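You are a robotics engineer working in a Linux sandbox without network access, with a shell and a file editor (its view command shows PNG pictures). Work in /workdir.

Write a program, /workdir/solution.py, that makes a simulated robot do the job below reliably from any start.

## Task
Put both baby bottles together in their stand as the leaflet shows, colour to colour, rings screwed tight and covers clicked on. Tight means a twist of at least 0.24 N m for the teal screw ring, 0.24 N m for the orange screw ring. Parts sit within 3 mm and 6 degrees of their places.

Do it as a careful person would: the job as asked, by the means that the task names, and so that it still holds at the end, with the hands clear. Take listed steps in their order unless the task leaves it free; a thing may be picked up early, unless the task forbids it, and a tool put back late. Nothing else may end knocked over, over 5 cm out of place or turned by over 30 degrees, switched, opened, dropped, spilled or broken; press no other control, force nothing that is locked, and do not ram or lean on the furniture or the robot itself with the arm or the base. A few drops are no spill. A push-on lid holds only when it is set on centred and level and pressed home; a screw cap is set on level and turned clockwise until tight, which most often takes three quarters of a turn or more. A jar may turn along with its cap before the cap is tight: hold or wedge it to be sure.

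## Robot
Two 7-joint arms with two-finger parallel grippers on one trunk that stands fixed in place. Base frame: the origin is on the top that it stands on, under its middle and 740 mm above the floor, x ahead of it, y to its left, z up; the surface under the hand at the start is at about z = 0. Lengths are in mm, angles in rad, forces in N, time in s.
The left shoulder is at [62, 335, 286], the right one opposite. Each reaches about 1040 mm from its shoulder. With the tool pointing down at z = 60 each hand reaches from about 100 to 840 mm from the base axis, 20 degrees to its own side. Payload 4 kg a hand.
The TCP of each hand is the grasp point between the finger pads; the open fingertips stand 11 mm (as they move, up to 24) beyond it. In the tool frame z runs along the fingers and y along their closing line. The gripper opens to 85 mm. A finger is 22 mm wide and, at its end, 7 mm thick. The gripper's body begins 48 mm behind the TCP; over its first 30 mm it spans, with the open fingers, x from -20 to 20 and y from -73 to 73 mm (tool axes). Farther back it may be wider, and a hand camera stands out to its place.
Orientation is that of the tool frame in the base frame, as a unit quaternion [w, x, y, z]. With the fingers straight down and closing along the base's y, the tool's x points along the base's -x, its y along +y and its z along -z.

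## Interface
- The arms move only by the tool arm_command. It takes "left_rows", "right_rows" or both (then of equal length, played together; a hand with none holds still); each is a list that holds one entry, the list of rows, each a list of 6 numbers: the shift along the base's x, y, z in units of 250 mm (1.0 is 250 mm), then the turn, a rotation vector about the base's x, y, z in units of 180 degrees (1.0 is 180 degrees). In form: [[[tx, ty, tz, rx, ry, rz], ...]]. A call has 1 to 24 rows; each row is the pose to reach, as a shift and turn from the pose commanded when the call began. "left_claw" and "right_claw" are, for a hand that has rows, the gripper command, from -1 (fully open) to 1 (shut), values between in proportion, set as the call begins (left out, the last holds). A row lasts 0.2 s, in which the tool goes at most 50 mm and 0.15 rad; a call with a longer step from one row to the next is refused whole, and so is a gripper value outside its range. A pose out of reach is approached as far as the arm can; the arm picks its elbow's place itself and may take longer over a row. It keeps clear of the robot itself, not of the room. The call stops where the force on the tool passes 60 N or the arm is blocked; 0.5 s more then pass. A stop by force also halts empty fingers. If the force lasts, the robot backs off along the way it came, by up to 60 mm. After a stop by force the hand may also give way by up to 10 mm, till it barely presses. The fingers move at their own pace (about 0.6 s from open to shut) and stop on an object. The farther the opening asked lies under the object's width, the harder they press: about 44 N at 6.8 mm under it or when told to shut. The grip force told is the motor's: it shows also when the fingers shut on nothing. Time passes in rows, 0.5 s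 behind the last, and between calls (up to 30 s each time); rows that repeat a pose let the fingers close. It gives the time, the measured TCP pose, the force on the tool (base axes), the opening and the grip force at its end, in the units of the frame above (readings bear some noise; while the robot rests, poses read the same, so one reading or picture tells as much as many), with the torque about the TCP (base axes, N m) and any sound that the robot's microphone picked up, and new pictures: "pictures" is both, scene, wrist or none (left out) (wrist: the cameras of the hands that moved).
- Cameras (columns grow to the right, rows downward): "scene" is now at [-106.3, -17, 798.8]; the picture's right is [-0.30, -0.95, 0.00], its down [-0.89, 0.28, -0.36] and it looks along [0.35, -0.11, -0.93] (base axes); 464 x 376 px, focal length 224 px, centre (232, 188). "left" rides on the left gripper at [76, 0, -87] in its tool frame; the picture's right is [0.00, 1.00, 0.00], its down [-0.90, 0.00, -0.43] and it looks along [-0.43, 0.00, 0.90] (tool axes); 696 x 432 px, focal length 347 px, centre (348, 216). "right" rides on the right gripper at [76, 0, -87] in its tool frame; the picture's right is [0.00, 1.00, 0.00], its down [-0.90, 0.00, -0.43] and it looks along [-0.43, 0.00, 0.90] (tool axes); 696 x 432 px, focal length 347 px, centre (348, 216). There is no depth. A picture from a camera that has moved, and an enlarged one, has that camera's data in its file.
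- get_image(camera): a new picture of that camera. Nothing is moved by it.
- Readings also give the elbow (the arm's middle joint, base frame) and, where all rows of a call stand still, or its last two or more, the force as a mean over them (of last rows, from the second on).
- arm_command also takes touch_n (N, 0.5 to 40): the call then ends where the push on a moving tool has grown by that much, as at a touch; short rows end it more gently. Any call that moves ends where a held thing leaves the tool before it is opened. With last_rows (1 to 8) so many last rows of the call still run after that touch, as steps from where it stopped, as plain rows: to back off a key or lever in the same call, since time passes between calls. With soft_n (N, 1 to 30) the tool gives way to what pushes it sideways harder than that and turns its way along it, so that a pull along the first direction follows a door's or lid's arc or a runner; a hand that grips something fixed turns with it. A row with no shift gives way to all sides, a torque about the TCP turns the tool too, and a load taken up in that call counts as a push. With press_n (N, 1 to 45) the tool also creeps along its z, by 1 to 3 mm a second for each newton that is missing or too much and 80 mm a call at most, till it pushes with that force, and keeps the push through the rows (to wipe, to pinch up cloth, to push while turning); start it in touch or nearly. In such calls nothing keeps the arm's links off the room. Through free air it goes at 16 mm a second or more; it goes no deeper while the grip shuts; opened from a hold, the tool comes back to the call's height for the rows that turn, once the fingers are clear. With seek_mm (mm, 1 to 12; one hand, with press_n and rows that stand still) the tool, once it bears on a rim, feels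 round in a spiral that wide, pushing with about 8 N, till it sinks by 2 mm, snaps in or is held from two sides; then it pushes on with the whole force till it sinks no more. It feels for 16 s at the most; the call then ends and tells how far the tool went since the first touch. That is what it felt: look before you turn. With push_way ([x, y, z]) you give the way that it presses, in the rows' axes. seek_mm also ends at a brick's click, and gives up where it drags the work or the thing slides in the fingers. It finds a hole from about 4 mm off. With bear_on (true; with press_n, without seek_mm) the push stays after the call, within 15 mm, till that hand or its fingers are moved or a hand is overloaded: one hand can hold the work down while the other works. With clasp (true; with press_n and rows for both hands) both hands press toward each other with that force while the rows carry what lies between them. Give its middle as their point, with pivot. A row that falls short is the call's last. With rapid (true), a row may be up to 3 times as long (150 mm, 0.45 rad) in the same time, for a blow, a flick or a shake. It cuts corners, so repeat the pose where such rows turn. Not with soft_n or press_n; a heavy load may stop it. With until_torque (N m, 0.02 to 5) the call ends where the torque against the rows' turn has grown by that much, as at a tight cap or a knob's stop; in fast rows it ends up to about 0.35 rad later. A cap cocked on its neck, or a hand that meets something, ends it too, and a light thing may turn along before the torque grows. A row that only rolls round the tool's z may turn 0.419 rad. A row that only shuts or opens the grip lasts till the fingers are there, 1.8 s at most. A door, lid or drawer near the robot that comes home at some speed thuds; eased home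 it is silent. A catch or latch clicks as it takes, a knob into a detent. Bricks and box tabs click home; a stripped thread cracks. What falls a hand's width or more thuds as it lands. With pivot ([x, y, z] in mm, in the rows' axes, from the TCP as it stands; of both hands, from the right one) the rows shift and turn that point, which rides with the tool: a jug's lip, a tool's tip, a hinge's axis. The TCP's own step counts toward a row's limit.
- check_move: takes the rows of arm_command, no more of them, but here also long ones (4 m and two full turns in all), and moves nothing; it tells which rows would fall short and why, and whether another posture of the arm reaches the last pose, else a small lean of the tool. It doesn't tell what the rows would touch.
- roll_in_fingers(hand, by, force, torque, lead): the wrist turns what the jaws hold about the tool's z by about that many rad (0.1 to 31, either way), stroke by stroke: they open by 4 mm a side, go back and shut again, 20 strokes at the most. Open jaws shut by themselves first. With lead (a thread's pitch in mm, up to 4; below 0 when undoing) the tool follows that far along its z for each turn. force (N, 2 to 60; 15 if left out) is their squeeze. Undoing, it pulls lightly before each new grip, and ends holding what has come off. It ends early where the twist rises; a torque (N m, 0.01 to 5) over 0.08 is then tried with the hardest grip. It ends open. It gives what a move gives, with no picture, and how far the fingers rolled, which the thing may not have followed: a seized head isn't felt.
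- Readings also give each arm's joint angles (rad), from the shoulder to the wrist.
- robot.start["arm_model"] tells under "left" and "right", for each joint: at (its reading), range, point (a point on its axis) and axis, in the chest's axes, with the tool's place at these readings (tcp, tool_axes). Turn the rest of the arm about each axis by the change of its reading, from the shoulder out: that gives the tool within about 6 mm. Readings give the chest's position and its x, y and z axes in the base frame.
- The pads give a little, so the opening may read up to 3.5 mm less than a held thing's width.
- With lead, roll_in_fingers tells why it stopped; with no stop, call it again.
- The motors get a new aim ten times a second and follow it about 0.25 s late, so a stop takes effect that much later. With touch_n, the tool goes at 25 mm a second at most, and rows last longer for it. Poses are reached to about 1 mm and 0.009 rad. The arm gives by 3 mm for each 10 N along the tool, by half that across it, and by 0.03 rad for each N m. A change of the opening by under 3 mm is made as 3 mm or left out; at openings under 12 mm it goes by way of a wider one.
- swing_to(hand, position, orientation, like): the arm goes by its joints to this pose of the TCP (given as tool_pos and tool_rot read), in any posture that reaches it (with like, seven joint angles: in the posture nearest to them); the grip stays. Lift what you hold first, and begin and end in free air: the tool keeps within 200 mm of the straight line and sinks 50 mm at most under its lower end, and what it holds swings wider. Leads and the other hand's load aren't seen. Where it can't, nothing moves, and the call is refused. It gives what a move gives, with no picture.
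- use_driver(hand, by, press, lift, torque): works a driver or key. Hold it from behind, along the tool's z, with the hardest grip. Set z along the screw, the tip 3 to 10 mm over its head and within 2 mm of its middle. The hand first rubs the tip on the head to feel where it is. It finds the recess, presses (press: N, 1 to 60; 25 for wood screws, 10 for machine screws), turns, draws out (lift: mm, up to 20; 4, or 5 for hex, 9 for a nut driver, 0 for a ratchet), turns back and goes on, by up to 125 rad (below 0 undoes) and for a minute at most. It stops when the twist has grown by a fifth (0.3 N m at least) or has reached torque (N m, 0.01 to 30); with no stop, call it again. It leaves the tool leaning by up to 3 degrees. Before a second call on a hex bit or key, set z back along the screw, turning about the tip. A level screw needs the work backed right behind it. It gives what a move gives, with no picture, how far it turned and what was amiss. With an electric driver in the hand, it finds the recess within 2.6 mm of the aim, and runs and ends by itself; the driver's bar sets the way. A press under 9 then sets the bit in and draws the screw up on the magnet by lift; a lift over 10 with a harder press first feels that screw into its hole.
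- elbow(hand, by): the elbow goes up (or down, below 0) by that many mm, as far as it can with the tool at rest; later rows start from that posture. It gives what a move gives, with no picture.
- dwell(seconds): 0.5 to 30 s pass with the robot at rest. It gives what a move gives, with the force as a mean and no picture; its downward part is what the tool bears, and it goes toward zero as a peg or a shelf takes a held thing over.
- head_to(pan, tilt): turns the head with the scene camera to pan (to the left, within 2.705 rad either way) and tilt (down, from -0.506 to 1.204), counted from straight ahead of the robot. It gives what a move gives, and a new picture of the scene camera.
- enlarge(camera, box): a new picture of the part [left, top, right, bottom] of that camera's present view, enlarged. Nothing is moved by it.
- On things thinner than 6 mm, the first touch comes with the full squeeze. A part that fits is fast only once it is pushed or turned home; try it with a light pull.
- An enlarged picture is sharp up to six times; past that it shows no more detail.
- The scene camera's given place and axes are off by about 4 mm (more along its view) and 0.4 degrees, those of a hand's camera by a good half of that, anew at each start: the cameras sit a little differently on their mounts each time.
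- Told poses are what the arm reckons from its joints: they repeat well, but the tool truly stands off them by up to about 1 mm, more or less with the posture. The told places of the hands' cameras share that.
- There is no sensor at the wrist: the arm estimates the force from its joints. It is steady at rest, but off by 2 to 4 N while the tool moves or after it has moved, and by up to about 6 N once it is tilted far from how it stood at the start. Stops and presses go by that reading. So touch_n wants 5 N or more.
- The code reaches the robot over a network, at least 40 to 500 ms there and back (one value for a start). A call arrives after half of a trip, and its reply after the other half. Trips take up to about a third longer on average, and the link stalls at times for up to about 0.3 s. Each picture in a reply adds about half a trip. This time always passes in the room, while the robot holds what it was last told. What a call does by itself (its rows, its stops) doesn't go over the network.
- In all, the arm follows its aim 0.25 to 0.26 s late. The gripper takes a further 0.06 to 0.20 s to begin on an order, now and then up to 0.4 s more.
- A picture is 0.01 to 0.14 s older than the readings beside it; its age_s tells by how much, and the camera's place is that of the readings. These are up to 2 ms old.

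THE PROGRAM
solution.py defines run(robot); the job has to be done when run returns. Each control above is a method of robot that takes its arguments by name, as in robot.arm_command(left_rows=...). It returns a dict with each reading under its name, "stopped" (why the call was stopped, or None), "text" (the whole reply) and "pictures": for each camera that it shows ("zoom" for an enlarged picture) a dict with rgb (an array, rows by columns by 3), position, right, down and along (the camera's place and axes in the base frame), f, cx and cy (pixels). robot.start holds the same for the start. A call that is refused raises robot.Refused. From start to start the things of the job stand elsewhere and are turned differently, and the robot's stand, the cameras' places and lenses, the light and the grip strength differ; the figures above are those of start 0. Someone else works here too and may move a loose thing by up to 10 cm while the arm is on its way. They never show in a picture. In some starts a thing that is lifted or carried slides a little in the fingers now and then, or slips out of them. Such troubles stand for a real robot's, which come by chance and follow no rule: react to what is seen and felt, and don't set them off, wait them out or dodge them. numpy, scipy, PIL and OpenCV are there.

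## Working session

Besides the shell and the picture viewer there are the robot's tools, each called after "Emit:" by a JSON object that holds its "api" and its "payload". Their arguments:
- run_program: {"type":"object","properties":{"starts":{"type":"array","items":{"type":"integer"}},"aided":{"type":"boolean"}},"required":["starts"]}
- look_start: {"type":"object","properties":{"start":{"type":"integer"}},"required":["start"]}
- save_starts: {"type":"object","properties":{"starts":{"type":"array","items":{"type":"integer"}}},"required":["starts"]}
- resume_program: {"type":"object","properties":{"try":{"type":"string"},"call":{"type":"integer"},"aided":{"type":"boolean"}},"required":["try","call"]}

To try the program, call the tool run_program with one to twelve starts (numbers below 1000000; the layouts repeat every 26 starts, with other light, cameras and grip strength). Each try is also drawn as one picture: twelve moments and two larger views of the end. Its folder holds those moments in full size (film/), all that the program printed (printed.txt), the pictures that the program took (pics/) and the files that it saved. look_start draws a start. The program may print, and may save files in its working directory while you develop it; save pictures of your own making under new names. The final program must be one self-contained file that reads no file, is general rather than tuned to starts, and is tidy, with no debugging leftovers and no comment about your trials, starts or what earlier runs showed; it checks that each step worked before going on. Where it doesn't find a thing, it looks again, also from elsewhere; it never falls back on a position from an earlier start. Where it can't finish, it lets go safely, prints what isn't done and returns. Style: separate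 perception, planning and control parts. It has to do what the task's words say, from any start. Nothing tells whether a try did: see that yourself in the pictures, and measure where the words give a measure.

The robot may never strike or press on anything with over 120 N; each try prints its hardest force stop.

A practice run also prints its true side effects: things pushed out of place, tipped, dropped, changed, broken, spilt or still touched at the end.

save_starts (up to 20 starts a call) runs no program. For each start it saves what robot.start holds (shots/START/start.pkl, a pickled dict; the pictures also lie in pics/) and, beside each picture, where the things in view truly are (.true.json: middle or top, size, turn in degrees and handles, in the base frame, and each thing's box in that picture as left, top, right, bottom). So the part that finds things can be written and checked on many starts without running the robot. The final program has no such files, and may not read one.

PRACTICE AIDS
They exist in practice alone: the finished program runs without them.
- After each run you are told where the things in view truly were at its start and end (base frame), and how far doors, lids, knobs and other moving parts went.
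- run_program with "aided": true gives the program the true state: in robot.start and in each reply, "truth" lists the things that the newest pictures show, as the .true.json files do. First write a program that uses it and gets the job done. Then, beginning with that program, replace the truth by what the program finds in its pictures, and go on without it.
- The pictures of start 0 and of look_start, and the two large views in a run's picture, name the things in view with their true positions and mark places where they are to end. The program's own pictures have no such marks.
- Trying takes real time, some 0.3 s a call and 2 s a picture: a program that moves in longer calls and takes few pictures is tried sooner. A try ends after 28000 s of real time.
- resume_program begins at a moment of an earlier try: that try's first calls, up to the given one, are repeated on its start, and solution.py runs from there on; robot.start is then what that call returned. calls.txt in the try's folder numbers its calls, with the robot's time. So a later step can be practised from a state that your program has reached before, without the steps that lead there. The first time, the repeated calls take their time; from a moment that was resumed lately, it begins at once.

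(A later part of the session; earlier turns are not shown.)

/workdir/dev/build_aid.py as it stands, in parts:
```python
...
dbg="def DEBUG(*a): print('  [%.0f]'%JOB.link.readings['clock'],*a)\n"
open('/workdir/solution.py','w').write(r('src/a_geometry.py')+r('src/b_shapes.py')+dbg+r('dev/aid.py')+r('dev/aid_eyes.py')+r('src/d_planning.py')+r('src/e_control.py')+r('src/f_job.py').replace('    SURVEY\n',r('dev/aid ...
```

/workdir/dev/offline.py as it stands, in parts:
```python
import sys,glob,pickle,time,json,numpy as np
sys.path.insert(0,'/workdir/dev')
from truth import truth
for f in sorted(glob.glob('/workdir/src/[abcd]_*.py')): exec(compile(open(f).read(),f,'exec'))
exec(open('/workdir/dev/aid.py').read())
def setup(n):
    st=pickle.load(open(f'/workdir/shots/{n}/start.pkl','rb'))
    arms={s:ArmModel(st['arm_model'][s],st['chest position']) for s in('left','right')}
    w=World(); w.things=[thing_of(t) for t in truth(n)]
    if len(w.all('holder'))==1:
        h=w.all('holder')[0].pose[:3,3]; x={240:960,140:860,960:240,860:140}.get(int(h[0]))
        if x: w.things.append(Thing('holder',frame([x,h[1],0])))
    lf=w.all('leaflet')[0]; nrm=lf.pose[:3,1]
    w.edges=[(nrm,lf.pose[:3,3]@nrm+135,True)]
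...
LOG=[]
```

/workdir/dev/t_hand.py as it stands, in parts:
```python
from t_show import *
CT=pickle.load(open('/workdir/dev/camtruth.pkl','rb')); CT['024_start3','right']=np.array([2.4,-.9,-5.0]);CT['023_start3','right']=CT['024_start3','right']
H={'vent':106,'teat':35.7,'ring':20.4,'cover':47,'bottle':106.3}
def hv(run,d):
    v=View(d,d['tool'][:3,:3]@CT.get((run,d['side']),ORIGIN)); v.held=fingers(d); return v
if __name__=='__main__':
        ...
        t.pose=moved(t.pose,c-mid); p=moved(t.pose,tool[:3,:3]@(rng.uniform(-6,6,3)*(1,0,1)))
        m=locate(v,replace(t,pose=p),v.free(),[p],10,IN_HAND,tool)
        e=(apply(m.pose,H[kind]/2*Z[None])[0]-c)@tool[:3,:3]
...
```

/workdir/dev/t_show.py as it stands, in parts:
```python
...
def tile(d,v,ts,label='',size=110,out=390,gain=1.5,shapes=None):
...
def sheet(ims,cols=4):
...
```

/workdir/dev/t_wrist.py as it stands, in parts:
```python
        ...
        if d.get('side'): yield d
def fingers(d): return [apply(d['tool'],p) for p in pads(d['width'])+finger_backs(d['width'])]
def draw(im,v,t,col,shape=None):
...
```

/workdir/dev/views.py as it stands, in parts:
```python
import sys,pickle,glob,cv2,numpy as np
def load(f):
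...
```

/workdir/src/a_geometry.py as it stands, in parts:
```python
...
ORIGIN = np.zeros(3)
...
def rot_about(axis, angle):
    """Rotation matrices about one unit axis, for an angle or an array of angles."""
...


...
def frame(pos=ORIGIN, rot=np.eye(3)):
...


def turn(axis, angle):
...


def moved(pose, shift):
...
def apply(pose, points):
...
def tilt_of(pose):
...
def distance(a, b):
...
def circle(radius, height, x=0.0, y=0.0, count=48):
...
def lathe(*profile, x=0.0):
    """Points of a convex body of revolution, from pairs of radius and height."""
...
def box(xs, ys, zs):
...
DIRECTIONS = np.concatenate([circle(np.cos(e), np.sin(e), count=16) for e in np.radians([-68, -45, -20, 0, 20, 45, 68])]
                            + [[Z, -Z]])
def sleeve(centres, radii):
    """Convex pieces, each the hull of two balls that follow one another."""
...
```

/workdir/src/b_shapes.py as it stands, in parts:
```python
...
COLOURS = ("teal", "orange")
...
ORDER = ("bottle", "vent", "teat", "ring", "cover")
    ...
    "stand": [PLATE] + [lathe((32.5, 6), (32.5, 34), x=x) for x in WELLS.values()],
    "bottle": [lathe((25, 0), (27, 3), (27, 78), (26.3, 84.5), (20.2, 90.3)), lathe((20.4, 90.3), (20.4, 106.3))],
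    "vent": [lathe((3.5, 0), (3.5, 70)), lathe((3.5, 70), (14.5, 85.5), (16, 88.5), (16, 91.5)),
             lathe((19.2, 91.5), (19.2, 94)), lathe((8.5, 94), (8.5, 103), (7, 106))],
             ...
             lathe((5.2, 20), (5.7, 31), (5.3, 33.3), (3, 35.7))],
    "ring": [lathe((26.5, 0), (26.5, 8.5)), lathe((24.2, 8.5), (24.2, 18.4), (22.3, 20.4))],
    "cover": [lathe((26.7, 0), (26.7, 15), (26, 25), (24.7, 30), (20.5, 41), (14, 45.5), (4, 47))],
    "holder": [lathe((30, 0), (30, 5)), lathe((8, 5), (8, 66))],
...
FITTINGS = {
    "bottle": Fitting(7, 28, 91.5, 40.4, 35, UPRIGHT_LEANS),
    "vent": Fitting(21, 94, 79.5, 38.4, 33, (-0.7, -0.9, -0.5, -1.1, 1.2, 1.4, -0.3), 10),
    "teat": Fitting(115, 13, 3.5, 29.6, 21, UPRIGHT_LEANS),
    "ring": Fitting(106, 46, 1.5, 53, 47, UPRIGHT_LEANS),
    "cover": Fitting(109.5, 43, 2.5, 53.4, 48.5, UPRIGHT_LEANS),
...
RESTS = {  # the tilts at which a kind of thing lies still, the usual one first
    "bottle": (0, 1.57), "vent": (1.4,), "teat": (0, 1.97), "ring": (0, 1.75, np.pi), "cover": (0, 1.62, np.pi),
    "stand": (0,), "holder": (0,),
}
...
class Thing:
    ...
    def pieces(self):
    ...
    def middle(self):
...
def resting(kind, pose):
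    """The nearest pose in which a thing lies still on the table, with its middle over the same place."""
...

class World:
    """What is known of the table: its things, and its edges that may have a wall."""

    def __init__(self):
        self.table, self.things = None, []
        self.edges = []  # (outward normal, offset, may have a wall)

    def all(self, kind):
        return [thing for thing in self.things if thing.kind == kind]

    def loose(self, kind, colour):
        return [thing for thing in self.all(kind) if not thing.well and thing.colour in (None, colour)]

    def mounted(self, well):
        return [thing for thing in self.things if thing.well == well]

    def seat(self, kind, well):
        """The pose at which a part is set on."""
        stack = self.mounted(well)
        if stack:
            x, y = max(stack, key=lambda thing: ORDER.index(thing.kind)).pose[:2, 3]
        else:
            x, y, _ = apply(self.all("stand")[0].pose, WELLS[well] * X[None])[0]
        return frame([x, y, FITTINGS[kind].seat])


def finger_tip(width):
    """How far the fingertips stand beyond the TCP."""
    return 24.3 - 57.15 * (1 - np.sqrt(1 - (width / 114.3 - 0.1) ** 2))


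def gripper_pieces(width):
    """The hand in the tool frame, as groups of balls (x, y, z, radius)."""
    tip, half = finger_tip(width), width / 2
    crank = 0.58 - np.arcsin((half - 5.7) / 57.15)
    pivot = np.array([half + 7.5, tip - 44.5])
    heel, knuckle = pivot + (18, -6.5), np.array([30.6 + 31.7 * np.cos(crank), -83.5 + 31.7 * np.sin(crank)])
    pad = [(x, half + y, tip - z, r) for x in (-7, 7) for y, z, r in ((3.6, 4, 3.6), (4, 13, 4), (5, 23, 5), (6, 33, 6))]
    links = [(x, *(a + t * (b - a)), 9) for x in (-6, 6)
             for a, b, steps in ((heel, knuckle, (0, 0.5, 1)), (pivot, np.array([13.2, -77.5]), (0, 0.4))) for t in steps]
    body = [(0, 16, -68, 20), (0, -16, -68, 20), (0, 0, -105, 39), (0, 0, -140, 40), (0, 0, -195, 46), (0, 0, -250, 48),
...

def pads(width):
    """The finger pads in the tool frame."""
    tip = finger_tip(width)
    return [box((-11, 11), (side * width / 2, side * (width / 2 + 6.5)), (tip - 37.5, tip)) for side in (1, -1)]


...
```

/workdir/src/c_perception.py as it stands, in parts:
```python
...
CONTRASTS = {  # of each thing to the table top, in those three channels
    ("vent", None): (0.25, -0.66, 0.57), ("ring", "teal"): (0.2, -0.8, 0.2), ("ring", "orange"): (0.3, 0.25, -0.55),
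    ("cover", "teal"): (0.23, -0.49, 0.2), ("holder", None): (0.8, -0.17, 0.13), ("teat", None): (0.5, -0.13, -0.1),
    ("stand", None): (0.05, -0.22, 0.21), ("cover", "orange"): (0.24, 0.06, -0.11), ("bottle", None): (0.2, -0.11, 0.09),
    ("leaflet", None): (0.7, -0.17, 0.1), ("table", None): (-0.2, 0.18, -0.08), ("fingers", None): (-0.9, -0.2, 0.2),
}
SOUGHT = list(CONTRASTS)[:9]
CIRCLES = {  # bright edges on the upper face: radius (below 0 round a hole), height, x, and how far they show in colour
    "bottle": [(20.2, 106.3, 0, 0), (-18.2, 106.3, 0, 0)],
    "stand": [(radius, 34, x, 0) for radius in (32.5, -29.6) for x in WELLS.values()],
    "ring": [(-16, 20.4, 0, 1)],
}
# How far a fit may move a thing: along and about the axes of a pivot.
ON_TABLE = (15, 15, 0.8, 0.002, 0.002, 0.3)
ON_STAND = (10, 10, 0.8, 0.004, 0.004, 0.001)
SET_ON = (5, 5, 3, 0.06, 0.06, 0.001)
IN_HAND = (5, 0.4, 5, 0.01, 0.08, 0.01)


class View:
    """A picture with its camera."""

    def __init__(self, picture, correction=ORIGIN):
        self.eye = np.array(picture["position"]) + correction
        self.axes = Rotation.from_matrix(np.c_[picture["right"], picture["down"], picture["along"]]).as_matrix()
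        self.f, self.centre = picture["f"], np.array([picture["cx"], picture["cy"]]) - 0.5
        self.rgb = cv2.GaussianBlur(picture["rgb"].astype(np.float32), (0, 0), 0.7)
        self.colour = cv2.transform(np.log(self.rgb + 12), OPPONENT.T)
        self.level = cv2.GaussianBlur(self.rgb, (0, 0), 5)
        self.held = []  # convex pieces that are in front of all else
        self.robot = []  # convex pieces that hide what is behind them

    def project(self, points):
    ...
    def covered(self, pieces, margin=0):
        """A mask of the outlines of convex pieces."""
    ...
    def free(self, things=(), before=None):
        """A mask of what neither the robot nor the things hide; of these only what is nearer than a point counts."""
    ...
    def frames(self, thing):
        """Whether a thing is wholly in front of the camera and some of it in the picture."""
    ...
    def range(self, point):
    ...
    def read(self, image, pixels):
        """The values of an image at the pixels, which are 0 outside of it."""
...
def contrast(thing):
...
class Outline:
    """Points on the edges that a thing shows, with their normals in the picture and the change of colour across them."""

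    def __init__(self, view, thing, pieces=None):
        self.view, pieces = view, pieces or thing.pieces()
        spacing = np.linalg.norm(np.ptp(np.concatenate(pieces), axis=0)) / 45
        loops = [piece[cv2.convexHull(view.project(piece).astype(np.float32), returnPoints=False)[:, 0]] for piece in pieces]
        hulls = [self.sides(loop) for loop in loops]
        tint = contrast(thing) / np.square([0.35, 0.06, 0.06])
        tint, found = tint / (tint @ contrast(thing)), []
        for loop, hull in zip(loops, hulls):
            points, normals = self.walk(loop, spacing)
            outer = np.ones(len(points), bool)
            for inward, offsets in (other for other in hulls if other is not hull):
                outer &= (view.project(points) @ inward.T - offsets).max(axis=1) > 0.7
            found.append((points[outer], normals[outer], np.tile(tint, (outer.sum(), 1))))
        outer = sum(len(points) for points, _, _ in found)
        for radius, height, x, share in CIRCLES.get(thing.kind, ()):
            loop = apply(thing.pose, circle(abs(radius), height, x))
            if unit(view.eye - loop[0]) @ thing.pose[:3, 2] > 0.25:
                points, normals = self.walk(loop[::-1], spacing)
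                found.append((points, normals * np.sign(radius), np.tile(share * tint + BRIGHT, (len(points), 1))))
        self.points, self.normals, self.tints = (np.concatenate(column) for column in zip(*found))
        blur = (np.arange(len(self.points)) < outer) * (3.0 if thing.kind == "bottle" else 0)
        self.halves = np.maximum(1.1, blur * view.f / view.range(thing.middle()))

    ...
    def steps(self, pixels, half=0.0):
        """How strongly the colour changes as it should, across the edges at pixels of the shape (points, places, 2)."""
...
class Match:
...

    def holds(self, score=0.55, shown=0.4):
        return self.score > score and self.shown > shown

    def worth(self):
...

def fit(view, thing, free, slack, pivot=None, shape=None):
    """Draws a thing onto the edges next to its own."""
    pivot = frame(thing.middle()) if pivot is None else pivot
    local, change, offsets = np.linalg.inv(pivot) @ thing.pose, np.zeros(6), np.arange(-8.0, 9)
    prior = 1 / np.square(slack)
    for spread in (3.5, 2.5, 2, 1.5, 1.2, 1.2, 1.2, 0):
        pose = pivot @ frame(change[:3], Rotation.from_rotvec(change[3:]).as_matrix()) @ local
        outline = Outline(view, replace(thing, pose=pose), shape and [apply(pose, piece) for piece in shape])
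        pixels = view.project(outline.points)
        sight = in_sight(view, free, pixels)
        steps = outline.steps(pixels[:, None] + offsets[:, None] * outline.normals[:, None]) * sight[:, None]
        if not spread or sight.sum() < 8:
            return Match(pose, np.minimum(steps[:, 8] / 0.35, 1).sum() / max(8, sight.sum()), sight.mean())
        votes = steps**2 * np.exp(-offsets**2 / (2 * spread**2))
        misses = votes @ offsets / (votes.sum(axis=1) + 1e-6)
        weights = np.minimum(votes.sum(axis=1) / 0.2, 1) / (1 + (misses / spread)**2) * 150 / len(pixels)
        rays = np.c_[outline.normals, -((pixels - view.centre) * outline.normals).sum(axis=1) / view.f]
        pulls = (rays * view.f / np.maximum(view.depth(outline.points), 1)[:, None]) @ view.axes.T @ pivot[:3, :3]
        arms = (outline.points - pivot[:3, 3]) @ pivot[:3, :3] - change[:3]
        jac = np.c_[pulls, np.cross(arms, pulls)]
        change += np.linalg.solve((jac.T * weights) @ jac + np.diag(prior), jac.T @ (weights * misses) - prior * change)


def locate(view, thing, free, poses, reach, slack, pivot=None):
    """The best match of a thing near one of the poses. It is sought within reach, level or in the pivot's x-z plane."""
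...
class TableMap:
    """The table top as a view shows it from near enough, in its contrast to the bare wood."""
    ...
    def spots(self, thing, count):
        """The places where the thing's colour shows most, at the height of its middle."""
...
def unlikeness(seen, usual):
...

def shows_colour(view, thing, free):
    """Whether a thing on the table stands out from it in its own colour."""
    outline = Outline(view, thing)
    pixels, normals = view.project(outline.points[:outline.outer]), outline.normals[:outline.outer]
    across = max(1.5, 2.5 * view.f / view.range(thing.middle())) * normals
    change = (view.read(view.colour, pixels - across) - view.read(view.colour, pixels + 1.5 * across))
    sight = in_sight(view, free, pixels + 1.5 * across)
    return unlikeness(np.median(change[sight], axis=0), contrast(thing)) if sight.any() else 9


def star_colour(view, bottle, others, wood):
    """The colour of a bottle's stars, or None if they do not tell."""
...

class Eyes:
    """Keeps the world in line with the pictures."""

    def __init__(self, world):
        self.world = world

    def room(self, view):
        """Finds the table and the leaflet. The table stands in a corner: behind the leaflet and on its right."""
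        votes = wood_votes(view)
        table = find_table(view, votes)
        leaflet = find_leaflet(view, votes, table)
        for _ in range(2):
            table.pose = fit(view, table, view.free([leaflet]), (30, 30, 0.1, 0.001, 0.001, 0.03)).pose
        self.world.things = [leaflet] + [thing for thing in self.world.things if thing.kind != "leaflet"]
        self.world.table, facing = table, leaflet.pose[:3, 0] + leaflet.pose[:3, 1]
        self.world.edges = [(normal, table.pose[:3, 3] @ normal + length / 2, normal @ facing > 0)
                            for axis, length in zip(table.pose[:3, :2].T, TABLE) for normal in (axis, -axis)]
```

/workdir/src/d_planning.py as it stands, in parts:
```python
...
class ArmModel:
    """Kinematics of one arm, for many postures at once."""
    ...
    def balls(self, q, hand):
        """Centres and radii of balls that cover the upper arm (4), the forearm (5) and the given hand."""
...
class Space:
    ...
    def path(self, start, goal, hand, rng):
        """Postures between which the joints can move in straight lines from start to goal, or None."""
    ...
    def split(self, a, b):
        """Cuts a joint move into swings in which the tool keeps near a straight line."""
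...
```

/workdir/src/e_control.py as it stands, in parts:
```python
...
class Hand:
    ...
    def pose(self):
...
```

```bash
cd /workdir; python - <<'EOF'
s=open('src/b_shapes.py').read()
s=s.replace('''"bottle": [lathe((25, 0), (27, 3), (27, 78), (26.3, 84.5), (20.2, 90.3)), lathe((20.4, 90.3), (20.4, 106.3))],''','''"bottle": [lathe((23, 0), (25.5, 3), (26.7, 12), (26.7, 78), (26, 84.5), (20, 90.3)), lathe((20.2, 90.3), (20.2, 106.3))],''')
s=s.replace('''"ring": [lathe((26.5, 0), (26.5, 8.5)), lathe((24.2, 8.5), (24.2, 18.4), (22.3, 20.4))],''','''"ring": [lathe((26.3, 0), (26.2, 8.5)), lathe((23.9, 8.5), (23.9, 18.4), (22, 20.4))],''')
s=s.replace('''"cover": [lathe((26.7, 0), (26.7, 15), (26, 25), (24.7, 30), (20.5, 41), (14, 45.5), (4, 47))],''','''"cover": [lathe((26.4, 0), (26, 15), (25.4, 25), (24.1, 30), (20, 40.8), (13.7, 45.2), (4, 47))],''')
s=s.replace('''"vent": [lathe((3.5, 0), (3.5, 70))''','''"vent": [lathe((3.5, 0.6), (3.5, 70))''')
open('src/b_shapes.py','w').write(s)
s=open('src/c_perception.py').read()
s=s.replace("[(20.2, 106.3, 0, 0), (-18.2, 106.3, 0, 0)]","[(20, 106.3, 0, 0), (-17.9, 106.3, 0, 0)]").replace("[(-16, 20.4, 0, 1)]","[(-14.9, 20.4, 0, 1)]")
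s=s.replace("IN_HAND = (5, 0.4, 5, 0.01, 0.08, 0.01)","IN_HAND = (5, 2, 5, 0.002, 0.002, 0.002)")
open('src/c_perception.py','w').write(s)
EOF
cd dev; OMP_NUM_THREADS=1 python t_camtruth.py; sed -i "s/; CT\['024_start3','right'\]=np.array(\[2.4,-.9,-5.0\]);CT\['023_start3','right'\]=CT\['024_start3','right'\]//" t_hand.py; OMP_NUM_THREADS=1 python t_scale.py;  OMP_NUM_THREADS=1 python t_hand.py ring cover | awk 'NR%2'
```

```text
024_start3 left 4 c [-0.6  -2.72 -1.65] w deg [ 0.06 -0.01  0.03] correction at pads [-0.62 -2.84 -1.66] rms 0.24
024_start3 right 8 c [ 2.5  -0.54 -3.88] w deg [-0.07 -0.27  0.26] correction at pads [ 2.09 -0.77 -4.24] rms 0.4
020_start1 left 16 c [0.4  0.39 3.51] w deg [0.18 0.   0.39] correction at pads [ 0.4  -0.4   3.51] rms 0.38
020_start10 right 29 c [ 2.58  0.53 -4.26] w deg [ 0.2   0.08 -0.13] correction at pads [ 2.71  0.4  -4.15] rms 0.34
023_start3 right 49 c [ 2.07 -0.07 -5.27] w deg [-0.11 -0.11  0.38] correction at pads [ 1.91 -0.4  -5.42] rms 0.13
023_start8 right 4 c [-0.66 -1.31 -0.89] w deg [ 0.06 -0.01  0.  ] correction at pads [-0.67 -1.41 -0.9 ] rms 0.28
teal cover 14 lateral 1.08  | r227 n4 0.8+-0.8 (0.3%) | r290 n4 4.1+-1.2 (1.4%) | r364 n6 6.1+-7.7 (1.6%) 
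orange cover 37 lateral 1.16  | r157 n2 1.0+-0.0 (0.6%) | r250 n7 0.8+-1.0 (0.3%) | r295 n18 1.6+-3.9 (0.5%) | r375 n10 -0.5+-5.1 (-0.2%) 
teal bottle 8 lateral 0.8  | r214 n6 -1.0+-0.5 (-0.5%) | r327 n2 -0.2+-0.6 (-0.1%) 
teal ring 57 lateral 0.36  | r173 n13 0.0+-0.4 (0.0%) | r215 n6 -0.4+-0.5 (-0.2%) | r304 n31 2.0+-0.7 (0.7%) | r377 n7 1.7+-1.2 (0.5%) 
vent 52 lateral 1.37  | r165 n6 0.7+-0.2 (0.4%) | r197 n6 0.8+-0.4 (0.4%) | r312 n32 -2.5+-0.8 (-0.8%) | r373 n8 -2.0+-1.9 (-0.6%) 
teat 78 lateral 1.04  | r171 n22 0.4+-0.8 (0.3%) | r243 n6 0.8+-1.1 (0.3%) | r301 n12 0.1+-0.9 (0.0%) | r400 n38 1.3+-2.1 (0.3%) 
orange bottle 28 lateral 0.75  | r224 n5 -0.7+-0.9 (-0.3%) | r278 n23 0.0+-0.3 (0.0%) 
holder 6 lateral 0.55  | r303 n3 1.2+-2.1 (0.4%) | r386 n3 -0.7+-3.5 (-0.2%) 
orange ring 28 lateral 1.94  | r170 n3 0.3+-0.9 (0.2%) | r208 n3 1.4+-0.4 (0.7%) | r299 n1 -0.3+-0.0 (-0.1%) | r386 n21 3.2+-2.1 (0.9%) 
024_start3 57 teal ring 0.95 0.89 [-0.81 -0.71  0.07] pitch 0.000
024_start3 59 teal ring 0.95 0.90 [-1.44 -0.16  1.11] pitch -0.001
024_start3 68 orange ring 0.89 0.90 [-0.79  0.39  1.34] pitch 0.000
024_start3 70 orange ring 0.97 0.91 [0.12 0.09 1.19] pitch 0.001
024_start3 80 teal cover 0.64 0.72 [-0.29  0.02  2.97] pitch 0.000
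024_start3 82 teal cover 0.54 0.72 [-2.87 -0.85  4.  ] pitch 0.000
024_start3 88 orange cover 0.85 0.68 [-0.19 -0.23  2.33] pitch -0.000
024_start3 90 orange cover 0.93 0.69 [-1.54 -0.67  3.53] pitch -0.000
020_start1 60 teal ring 0.92 0.84 [ 0.02 -0.01  0.73] pitch -0.002
020_start1 62 teal ring 0.86 0.85 [ 0.4  -0.13  0.14] pitch -0.002
020_start1 71 teal ring 0.69 0.85 [1.44 0.16 0.02] pitch -0.002
020_start1 73 teal ring 0.70 0.85 [1.9  0.1  0.89] pitch -0.001
020_start1 80 teal ring 0.66 0.85 [0.96 0.55 0.57] pitch -0.002
020_start1 82 teal ring 0.66 0.83 [1.1  0.59 0.49] pitch -0.002
020_start10 74 teal ring 0.91 0.85 [-0.41  0.08  0.51] pitch -0.001
020_start10 76 teal ring 0.91 0.83 [ 0.44 -0.16 -0.25] pitch -0.001
020_start10 84 orange ring 0.78 0.86 [-0.4   0.11 -0.14] pitch -0.001
020_start10 86 orange ring 0.86 0.87 [-1.26  0.04  0.39] pitch -0.001
```

```bash
cd /workdir/dev; python - <<'EOF'
s=open('t_hand.py').read()
s=s.replace('''        m=locate(v,replace(t,pose=p),v.free(),[p],10,IN_HAND,tool)''','''        sq=min(1,(d['width']+0.5)/FITTINGS[kind].width) if kind in('cover','teat') else 1
        p=tool@np.diag([1,sq,1,1])@np.linalg.inv(tool)@p
        m=locate(v,replace(t,pose=p),v.free(),[p],10,(5,2,5,.002,.2 if kind in('vent','bottle') else .002,.002),tool)''')
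open('t_hand.py','w').write(s)
EOF
OMP_NUM_THREADS=1 python t_hand.py teat cover | awk 'NR%2'
```

```text
024_start3 43 teat 0.93 0.47 [-0.45 -0.62  1.97] pitch 0.000
024_start3 45 teat 0.61 0.51 [-1.66 -0.35  3.14] pitch 0.000
024_start3 50 teat 0.72 0.58 [-1.36 -0.94  2.78] pitch 0.000
024_start3 52 teat 0.79 0.57 [-1.5  -0.78  1.41] pitch -0.000
024_start3 80 teal cover 0.66 0.75 [0.74 0.25 1.5 ] pitch -0.000
024_start3 82 teal cover 0.63 0.71 [ 3.96 -0.93 -1.29] pitch 0.000
024_start3 88 orange cover 0.92 0.70 [ 0.52 -0.24  1.3 ] pitch -0.000
024_start3 90 orange cover 0.86 0.74 [-0.78 -0.47  2.64] pitch -0.000
020_start1 43 teat 0.81 0.60 [-0.26 -0.77  0.06] pitch -0.000
020_start1 45 teat 0.59 0.60 [-1.22 -0.33  1.03] pitch -0.000
020_start1 50 teat 0.84 0.62 [-0.07  0.17  0.77] pitch -0.000
020_start1 52 teat 0.92 0.60 [-0.98 -0.06  0.2 ] pitch -0.000
020_start10 47 teat 0.86 0.60 [-0.12  0.68  0.33] pitch 0.000
020_start10 49 teat 0.84 0.59 [-1.38  0.46  1.28] pitch 0.000
020_start10 54 teat 0.97 0.49 [-0.31  0.53  0.36] pitch -0.000
020_start10 56 teat 0.79 0.49 [-1.54 -0.21  2.01] pitch 0.000
020_start10 58 teat 0.66 0.53 [-2.71  0.57  3.37] pitch 0.001
020_start10 67 teat 0.97 0.50 [-0.69 -0.16  0.31] pitch -0.000
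020_start10 69 teat 0.82 0.52 [-1.35  0.47  1.97] pitch -0.000
```

View /workdir/view/v.png

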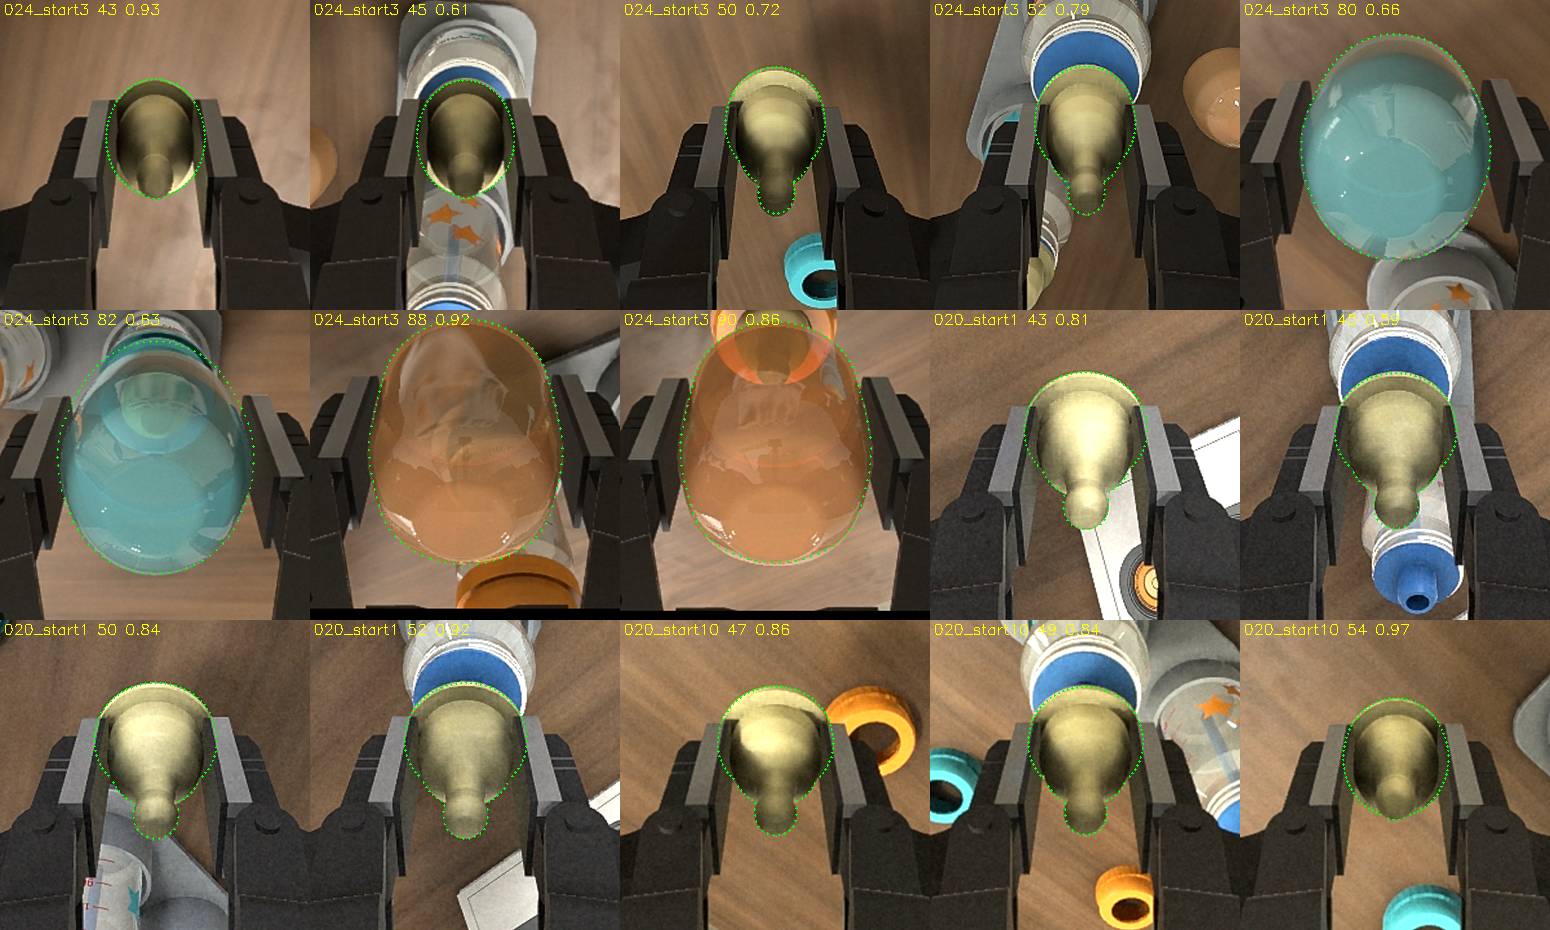

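```bash
cd /workdir; python - <<'EOF'
s=open('src/c_perception.py').read()
s=s.replace(''', ("fingers", None): (-0.9, -0.2, 0.2),
}
SOUGHT = list(CONTRASTS)[:9]
''',''',
}
''')
s=s.replace('''ON_STAND = (10, 10, 0.8, 0.004, 0.004, 0.001)
SET_ON = (5, 5, 3, 0.06, 0.06, 0.001)
IN_HAND = (5, 2, 5, 0.002, 0.002, 0.002)
''','''LEVEL = (10, 10, 0.02, 0.001, 0.001, 0.001)
UPRIGHT = (10, 10, 10, 0.001, 0.001, 0.001)
ANY_WAY = (5, 5, 5, 0.02, 0.02, 0.001)
''').replace("ON_TABLE = (15, 15, 0.8, 0.002, 0.002, 0.3)","ON_TABLE = (15, 15, 0.05, 0.001, 0.001, 0.3)")
s=s.replace('''        self.held = []  # convex pieces that are in front of all else
        self.robot = []  # convex pieces that hide what is behind them
''','''        self.robot = list(robot)  # convex pieces that hide what is behind them
        self.held = []  # convex pieces that are in front of all else
        self.load = None  # the thing in the fingers
''').replace("def __init__(self, picture, correction=ORIGIN):","def __init__(self, picture, robot=(), correction=ORIGIN):")
s=s.replace("def __init__(self, view, thing, pieces=None):\n        self.view, pieces = view, pieces or thing.pieces()","def __init__(self, view, thing):\n        self.view, pieces = view, thing.pieces()")
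s=s.replace("def fit(view, thing, free, slack, pivot=None, shape=None):","def fit(view, thing, free, slack, pivot=None):").replace("Outline(view, replace(thing, pose=pose), shape and [apply(pose, piece) for piece in shape])","Outline(view, replace(thing, pose=pose))")
s=s.replace('''    def holds(self, score=0.55, shown=0.4):
        return self.score > score and self.shown > shown
''','''    def holds(self):
        return self.shown > 0.25 and self.score > 0.46 + 0.2 * max(0, 1 - self.shown / 0.6)

    def fails(self):
        return self.shown > 0.5 and not self.holds()
''')
a=s.index('def shows_colour('); b=s.index('class Eyes:')
s=s[:a]+'''def star_colour(red, blue):
    """The colour of a bottle's stars, from the contrasts within its outline; None if they do not tell."""
    counts = {"teal": np.sum((red < -0.33) & (blue < 0.4)), "orange": np.sum((red - blue > 0.12) & (red > 0.02))}
    most, least = sorted(counts, key=counts.get, reverse=True)
    return most if counts[most] > 2 * counts[least] + 0.01 * len(red) else None


def identify(view, thing, spot, tilt, free):
    """The best match at a spot of a thing that lies at a tilt."""
    count = 24 if thing.kind in ("vent", "stand") else 12 if 0 < tilt < 3 else 1
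    poses = [resting(thing.kind, turn(Z, heading) @ turn(Y, tilt)) for heading in np.arange(count) * 2 * np.pi / count]
    poses = [moved(pose, (spot - Thing(thing.kind, pose).middle()) * (1, 1, 0)) for pose in poses]
    return locate(view, replace(thing, pose=poses[0]), free, poses, 26 if thing.kind in ("bottle", "stand") else 14, ON_TABLE)


def discover(view, table, known, wanted):
    """Things of the wanted kinds that a view shows on the table, the surest first. Some may overlap."""
    top, found = TableMap(view, table, known), []
    for kind, colour in dict.fromkeys((thing.kind, thing.colour if thing.kind != "bottle" else None) for thing in wanted):
        for spot in top.spots(Thing(kind, resting(kind, np.eye(4)), colour), 5):
            free = view.free(known, spot)
            for tilt in RESTS[kind]:
                match = identify(view, Thing(kind, None, colour), spot, tilt, free)
                thing = Thing(kind, match.pose, colour)
                if match.holds():
                    inside = view.colour[(view.covered(thing.pieces()) & free) > 0] - top.wood
                    off_colour = unlikeness(np.median(inside, axis=0), contrast(thing))
                    thing.colour = star_colour(*inside.T[1:]) if kind == "bottle" else colour
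                    merit = match.worth() - 0.1 * (tilt != RESTS[kind][0]) - 0.15 * max(0, off_colour - 1)
                    LOG.append((thing, match, tilt == RESTS[kind][0], off_colour, merit))
                    found.append((merit, thing))
                    if merit > 0.85:
                        break
    return [thing for merit, thing in sorted(found, key=lambda pair: -pair[0]) if merit > 0.55]


'''+s[b:]
s=s.replace('''        self.world = world

    def room''','''        self.world = world
        self.corrections = {"left": ORIGIN, "right": ORIGIN}  # of the hand cameras' places, in the tool frame

    def hand_view(self, picture, robot, side, tool, width):
        view = View(picture, robot, tool[:3, :3] @ self.corrections[side])
        view.held = [apply(tool, piece) for piece in finger_pieces(width)]
        return view

    def calibrate(self, side, thing, views, tools):
        """Corrects a hand camera's place so that a thing, seen as the wrist rolls, stands still and on the table."""
        matches = [locate(view, thing, self.free(view, thing), [thing.pose], 12, UPRIGHT) for view in views]
        seen = np.concatenate([match.pose[:3, 3] for match in matches])
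        terms = np.concatenate([np.c_[np.eye(3)[:, :2], -tool[:3, :3]] for tool in tools])
        solution = np.linalg.lstsq(terms, seen, rcond=None)[0]
        good = all(match.score > 0.7 and match.shown > 0.6 for match in matches) and np.abs(terms @ solution - seen).max() < 1.5
        DEBUG('calibrate', side, thing, solution.round(2), (terms @ solution - seen).round(2), [(round(m.score, 2), round(m.shown, 2)) for m in matches])
        if good:
            self.corrections[side] = self.corrections[side] + solution[2:]
        return good

    def room''')
s+='''
    def free(self, view, thing):
        """A mask of the picture where nothing else hides a thing or can be taken for it."""
        others = [other for other in self.world.things if other is not thing and other is not view.load
                  and not (thing.well and other.well == thing.well and other.kind in ("bottle", "vent"))]
        alike = [piece for other in others if (thing.kind, other.kind, other.colour) == ("cover", "ring", thing.colour)
                 for piece in other.pieces()]
        return view.free(others, thing.middle()) & (1 - view.covered(alike, 3))

    def refit(self, view, thing):
        """Seeks a thing close to where it is thought to be."""
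        if view.range(thing.middle()) > 2 * view.f:
            return Match(thing.pose, 0, 0)
        either_way = thing.kind == "stand" and not any(other.well for other in self.world.things)
        poses = [thing.pose @ turn(Z, angle) for angle in (0, np.pi)[:1 + either_way]]
        match = locate(view, thing, self.free(view, thing), poses, 14, LEVEL if thing.well else ON_TABLE)
        SEEN.append((str(thing), thing.well, round(match.score, 2), round(match.shown, 2), round(distance(match.pose, thing.pose), 1)))
        return match

    def review(self, view):
        """Measures the things on the table anew and seeks the lost ones. Gives those that the view shows."""
        seen = []
        for thing in [thing for thing in self.world.things if thing.kind in RESTS and not thing.well and thing is not view.load]:
            match = self.refit(view, thing)
            if match.holds():
                self.world.move(thing, match.pose)
                seen.append(thing)
            elif match.fails():
                self.world.lose(thing)
        while self.world.lost and (found := self.retrieve(view)):
            seen += found
        return seen

    def retrieve(self, view):
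        """Takes lost things that the view shows back into the world."""
        world, found, taken = self.world, [], view.covered([])
        for new in discover(view, world.table, [thing for thing in world.things if thing is not view.load], world.lost):
            mask = view.covered(new.pieces())
            alike = [thing for thing in world.lost if (thing.kind, thing.colour) == (new.kind, new.colour) and not thing.well]
            if alike and (mask & taken).sum() < 0.1 * mask.sum():
                found.append(min(alike, key=lambda thing: distance(thing.pose, new.pose)))
                world.regain(found[-1], new.pose)
            taken |= mask
        return found

    def on_stand(self, view, well):
        """Measures anew where a well and what it holds stand. Gives False if the view shows that they are gone."""
        world, stand = self.world, self.world.all("stand")[0]
        matches = {}
        if not all(world.mounted(colour) for colour in COLOURS):
            matches = dict.fromkeys(COLOURS, self.refit(view, stand))
            if matches[well].holds():
                world.move(stand, matches[well].pose)
        for colour in filter(world.mounted, COLOURS):
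            top = world.mounted(colour)[-1]
            matches[colour] = self.refit(view, top)
            if matches[colour].holds():
                world.move_stack(colour, matches[colour].pose[:3, 3])
        return not matches[well].fails()

    def in_hand(self, view, part, tool, width):
        """Measures a held part, which may have slid in the fingers. Gives False if the view does not show it there."""
        soft = part.kind in ("teat", "cover")
        squeeze = tool @ np.diag([1, min(1, (width + 0.5) / FITTINGS[part.kind].width) if soft else 1, 1, 1]) @ np.linalg.inv(tool)
        held, free, view.load = replace(part, pose=squeeze @ part.pose), self.free(view, part), part
        long = part.kind in ("bottle", "vent")
        poses = [tool @ turn(Y, pitch) @ np.linalg.inv(tool) @ held.pose for pitch in (np.arange(-0.4, 0.41, 0.1) if long else [0])]
        still = fit(view, held, free, (2, 1, 0.02, 0.001, 0.001, 0.001), tool)
        slid = locate(view, held, free, poses, 12, (5, 1, 5, 0.05 if long else 0.001, 0.2 if long else 0.001, 0.05 if long else 0.001), tool)
        changed = distance(still.pose, held.pose) > 1.8 or distance(slid.pose, still.pose) > 4.5 or slid.score > still.score + 0.12
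        match = slid if changed and slid.score > still.score - 0.03 else still
        SEEN.append(('held ' + str(part), match is slid, round(still.score, 2), round(slid.score, 2), round(match.shown, 2), round(distance(still.pose, held.pose), 1), round(distance(slid.pose, still.pose), 1)))
        if match.holds():
            part.pose = match.pose @ np.linalg.inv(held.pose) @ part.pose
        view.held += part.pieces()
        return match.holds()

    def set_on(self, view, part):
        """Measures how a part sits that has just been let go. Gives False if the view does not show it there."""
        match = locate(view, part, self.free(view, part), [part.pose, moved(part.pose, 7 * Z)], 8, UPRIGHT if part.kind == "cover" else ANY_WAY)
        SEEN.append(('set ' + str(part), round(match.score, 2), round(match.shown, 2), (match.pose - part.pose)[:3, 3].round(1).tolist(), round(tilt_of(match.pose), 2)))
        if match.holds():
            part.pose = match.pose
        return not match.fails()
'''
s=s.replace('''        self.world.things = [leaflet] + [thing for thing in self.world.things if thing.kind != "leaflet"]''','''        self.world.things = [leaflet] + [thing for thing in self.world.things if thing.kind != "leaflet"]''')
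open('src/c_perception.py','w').write(s)

s=open('src/b_shapes.py').read()
a=s.index('class World:'); b=s.index('    def seat(self')
s=s[:a]+'''class World:
    """What is known of the table: its things, and its edges that may have a wall."""

    def __init__(self):
        self.table, self.things = None, []
        self.edges = []  # (outward normal, offset, may have a wall)
        self.lost = [Thing(kind, frame(500 * X), None if kind in ("vent", "teat", "holder") else colour)
                     for kind in FITTINGS for colour in COLOURS] + [Thing("stand", frame(500 * X))]

    def all(self, kind):
        return [thing for thing in self.things if thing.kind == kind]

    def loose(self, kind, colour):
        return [thing for thing in self.all(kind) if not thing.well and thing.colour in (None, colour)]

    def mounted(self, well):
        """What a well holds, from the bottle up."""
        return sorted((thing for thing in self.things if well and thing.well == well), key=lambda thing: ORDER.index(thing.kind))

    def missing(self):
        return [thing for thing in self.lost if thing.kind != "holder"]

    def lose(self, thing):
        """Notes that a thing is not where it was. The stand takes along what it holds."""
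        gone = [other for other in self.things if other is thing or (other.well and thing.kind == "stand")]
        self.things, self.lost, thing.well = [other for other in self.things if other not in gone], self.lost + gone, None

    def regain(self, thing, pose):
        back = [other for other in self.lost if other is thing or (other.well and thing.kind == "stand")]
        self.things, self.lost = self.things + back, [other for other in self.lost if other not in back]
        self.move(thing, pose @ turn(Z, np.pi * (len(back) > 1 and pose[:3, 0] @ thing.pose[:3, 0] < 0)))

    def move(self, thing, pose):
        for other in self.things:
            if other.well and thing.kind == "stand":
                other.pose = pose @ np.linalg.inv(thing.pose) @ other.pose
        thing.pose = pose

    def move_stack(self, well, place):
        """Stands what a well holds at a place, and keeps the stand under it."""
        for thing in self.mounted(well):
            thing.pose = frame([*place[:2], thing.pose[2, 3]], thing.pose[:3, :3])
        if all(map(self.mounted, COLOURS)):
            teal, orange = (self.mounted(colour)[0].pose[:3, 3] * (1, 1, 0) for colour in COLOURS)
            self.all("stand")[0].pose = frame((teal + orange) / 2, rot_about(Z, np.arctan2(*(orange - teal)[1::-1])))

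'''+s[b:]
s=s.replace('''            x, y = max(stack, key=lambda thing: ORDER.index(thing.kind)).pose[:2, 3]''','''            x, y = stack[0].pose[:2, 3]''')
a=s.index('\ndef pads(width):')
s=s[:a]+'''def finger_pieces(width):
    """Convex pieces in the tool frame that cover the fingers."""
    tip, half = finger_tip(width), width / 2
    pads = [box((-11, 11), (side * half, side * (half + 6.5)), (tip - 37.5, tip)) for side in (1, -1)]
    backs = [box((-8, 8), (side * (half + 6.5), side * (half + 13)), (tip - 45, tip - 9)) for side in (1, -1)]
    links = [balls[:, None, :3] + 13 * DIRECTIONS[::3] for balls in gripper_pieces(width)[2:4]]
    return pads + backs + [link.reshape(-1, 3) for link in links]


MAST_PIECES = sleeve([(0, 0, 0), (10, 0, 100), (-85, 0, 440)], [55, 60, 28])


'''
open('src/b_shapes.py','w').write(s)
EOF
cat >> dev/offline.py <<'EOF'
SEEN=[]
def DEBUG(*a): print(*a)
EOF
sed -i "s/for p in pads(d\['width'\])+finger_backs(d\['width'\])/for p in finger_pieces(d['width'])/" dev/t_wrist.py; sed -i "s/View(d,d\['tool'\]/View(d,(),d['tool']/" dev/t_hand.py
cat > dev/t_disc.py <<'EOF'
import sys; sys.path.insert(0,'/workdir/dev')
from offline import *
from views import load
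def draw(im,v,t,col):
    if v.frames(t):
      for p in v.project(Outline(v,t).points): cv2.circle(im,(int(round(p[0]*4)),int(round(p[1]*4))),2,col,-1,shift=2)
verbose='-v' in sys.argv; ROWS=[]
for run in [a for a in sys.argv[1:] if a[0]!='-']:
    st=pickle.load(open(f'/workdir/runs/{run}/start.pkl','rb')); arms={s:ArmModel(st['arm_model'][s],st['chest position']) for s in('left','right')}
    d=load(f'/workdir/runs/{run}/view000.pkl'); rb=MAST_PIECES+[p for s in arms for p in arms[s].pieces(d['Q'][s])]; v=View(d,rb)
    W=World(); E=Eyes(W); E.room(v); n=int(run.split('start')[1])%26; T=[t for t in setup(n)[2].things if t.kind!='leaflet']
    T=[t for t in map(thing_of,d['truth']) if t.kind not in('leaflet','holder')]+[t for t in T if t.kind=='holder']
    d=load(f'/workdir/runs/{run}/view001.pkl'); v=View(d,rb); LOG.clear(); t0=time.process_time()
    F=E.review(v); dt=time.process_time()-t0
    def near(t): 
        c=[(np.linalg.norm(t.middle()-u.middle()),i) for i,u in enumerate(T) if u.kind==t.kind and (u.colour==t.colour or t.kind=='bottle')]; return min(c) if c else (999,0)
    ok=[near(t)[1] for t in F if near(t)[0]<20]
    print(run,round(dt,1),'missed',[(str(u),u.middle()[:2].round().tolist()) for i,u in enumerate(T) if i not in ok],'false',[(str(t),t.middle()[:2].round().tolist(),round(tilt_of(t.pose),1)) for t in F if near(t)[0]>=20],'wrong',[(str(t),str(T[near(t)[1]])) for t in F if near(t)[0]<20 and (t.colour!=T[near(t)[1]].colour or np.abs(t.pose-T[near(t)[1]].pose)[:3,2 if t.kind!='stand' else 0].max()>0.15)],'maxerr',round(max(near(t)[0] for t in F if near(t)[0]<20),1))
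    for t,m,usual,cl,merit in LOG: ROWS.append((t.kind,t.colour if t.kind!='bottle' else None,usual,near(t)[0]<20 and usual,merit,m.score,cl,near(t)[0]<25))
    if verbose:
        for t,m,usual,cl,merit in LOG: print('  ',t,t.middle()[:2].round(),usual,round(m.score,2),round(m.shown,2),round(cl,2),round(merit,2),round(near(t)[0]))
    im=np.ascontiguousarray(d['rgb'][...,::-1])
    for t in F: draw(im,v,t,(0,255,0))
    cv2.imwrite(f'/workdir/view/{run[-2:]}.png',im)
for k in sorted({r[:2] for r in ROWS},key=str):
    f=lambda sel:' '.join(f'{r[4]:.2f}/{r[6]:.1f}' for r in sel)
    R=[r for r in ROWS if r[:2]==k]
    print(k,'TRUE',f(sorted([r for r in R if r[3]],key=lambda r:r[4])[:4]),'maxcol',round(max([r[6] for r in R if r[3]]+[0]),1),'| FALSE',f(sorted([r for r in R if not r[7]],key=lambda r:-r[4])[:4]),'| tipped',f(sorted([r for r in R if not r[2] and r[7]],key=lambda r:-r[4])[:3]))
EOF
OMP_NUM_THREADS=1 python dev/t_disc.py 025_start{52..63}
```

```text
025_start52 6.8 missed [('orange bottle', [362.0, -223.0])] false [] wrong [] maxerr 9.2
025_start53 6.2 missed [('teal bottle', [532.0, -211.0]), ('orange cover', [657.0, -254.0])] false [('teal bottle', [558.0, -210.0], 1.6), ('orange cover', [626.0, -233.0], 1.6)] wrong [] maxerr 13.4
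025_start54 4.7 missed [('orange cover', [682.0, 16.0])] false [('orange cover', [651.0, 13.0], 1.6)] wrong [] maxerr 17.5
025_start55 4.0 missed [('teal bottle', [482.0, -317.0])] false [('teal bottle', [508.0, -338.0], 1.6)] wrong [] maxerr 10.4
025_start56 4.0 missed [('orange bottle', [493.0, 90.0])] false [('orange bottle', [528.0, 95.0], 1.6)] wrong [('stand', 'stand'), ('orange cover', 'orange cover')] maxerr 13.2
025_start57 4.8 missed [('teal bottle', [39.0, -170.0]), ('orange bottle', [675.0, -5.0]), ('orange cover', [558.0, 21.0])] false [('orange cover', [536.0, 12.0], 3.1), ('orange bottle', [699.0, -12.0], 1.6)] wrong [] maxerr 15.4
025_start58 6.8 missed [('stand', [502.0, 138.0]), ('teal bottle', [577.0, -8.0])] false [('holder', [140.0, 32.0], 0.0), ('holder', [861.0, 33.0], 0.0)] wrong [] maxerr 8.4
025_start59 3.4 missed [('teal bottle', [789.0, 152.0])] false [] wrong [] maxerr 7.7
025_start60 4.3 missed [('orange bottle', [387.0, 175.0])] false [] wrong [('stand', 'stand')] maxerr 17.4
025_start61 5.0 missed [('teal bottle', [871.0, 36.0])] false [('teal bottle', [919.0, 35.0], 1.6)] wrong [] maxerr 7.5
025_start62 4.2 missed [('orange bottle', [579.0, 115.0])] false [('orange bottle', [606.0, 109.0], 1.6)] wrong [('stand', 'stand')] maxerr 14.6
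025_start63 4.2 missed [('teal bottle', [639.0, -132.0]), ('orange bottle', [723.0, 124.0])] false [('teal bottle', [675.0, -152.0], 1.6), ('orange bottle', [766.0, 116.0], 1.6)] wrong [] maxerr 18.4
('bottle', None) TRUE 0.53/0.6 0.54/0.8 0.54/0.8 0.56/0.8 maxcol 1.6 | FALSE 0.89/0.6 0.89/0.8 0.87/0.8 0.85/0.7 | tipped 
('cover', 'orange') TRUE 0.60/1.0 0.63/0.7 0.68/0.7 0.68/0.6 maxcol 1.3 | FALSE 0.80/0.3 0.76/0.8 0.75/0.8 0.75/0.7 | tipped 0.68/0.6 0.62/0.6 0.60/0.7
('cover', 'teal') TRUE 0.82/0.2 0.89/0.2 0.92/0.1 0.93/0.2 maxcol 0.9 | FALSE 0.94/1.4 0.91/1.4 0.70/1.3 0.69/0.9 | tipped 0.64/0.2 0.60/0.2
('holder', None) TRUE 0.67/1.3 0.91/0.7 0.94/0.8 1.00/0.5 maxcol 1.3 | FALSE 1.00/0.6 0.96/0.9 0.74/1.1 0.72/0.7 | tipped 
('ring', 'orange') TRUE 0.89/1.7 0.92/1.5 0.93/1.5 0.93/0.5 maxcol 1.7 | FALSE  | tipped 
('ring', 'teal') TRUE 0.95/1.1 0.98/1.1 0.99/1.0 1.00/0.8 maxcol 1.1 | FALSE 0.50/1.1 0.48/1.1 0.48/1.1 0.47/1.2 | tipped 
('stand', None) TRUE 0.76/0.6 0.76/0.4 0.78/0.1 0.81/0.2 maxcol 0.7 | FALSE  | tipped 
('teat', None) TRUE 0.99/0.7 1.00/1.0 1.00/0.6 1.00/0.9 maxcol 1.0 | FALSE  | tipped 
('vent', None) TRUE 0.50/1.1 0.93/1.4 0.95/0.7 0.97/0.9 maxcol 1.4 | FALSE 0.25/3.1 0.25/3.2 0.23/3.2 | tipped 
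```

```bash
cd /workdir/dev; cat > t_far.py <<'EOF'
from t_show import *
ims=[]
for n in range(52,64):
    d0=load(f'/workdir/runs/025_start{n}/view000.pkl'); d=load(f'/workdir/runs/025_start{n}/view001.pkl'); v=View(d)
    for t in map(thing_of,d0['truth']):
        if sys.argv[1].replace('_',' ') in str(t):
            m=locate(v,t,v.free(),[t.pose],26 if t.kind=='bottle' else 14,ON_TABLE); u=replace(t,pose=m.pose)
            o=Outline(v,u); st=np.minimum(o.steps(v.project(o.points)[:,None])[:,0]/.35,1); sil=o.halves>1.11
            ims.append(tile(d,v,[u],f'{n} {m.score:.2f} s{st[sil].mean():.2f} r{st[~sil].mean():.2f} e{distance(m.pose,t.pose):.0f}',size=45,out=260,gain=1.3))
sheet(ims[:24],6)
EOF
OMP_NUM_THREADS=1 python t_far.py bottle 2>/dev/null
```

```text
(no output)
```

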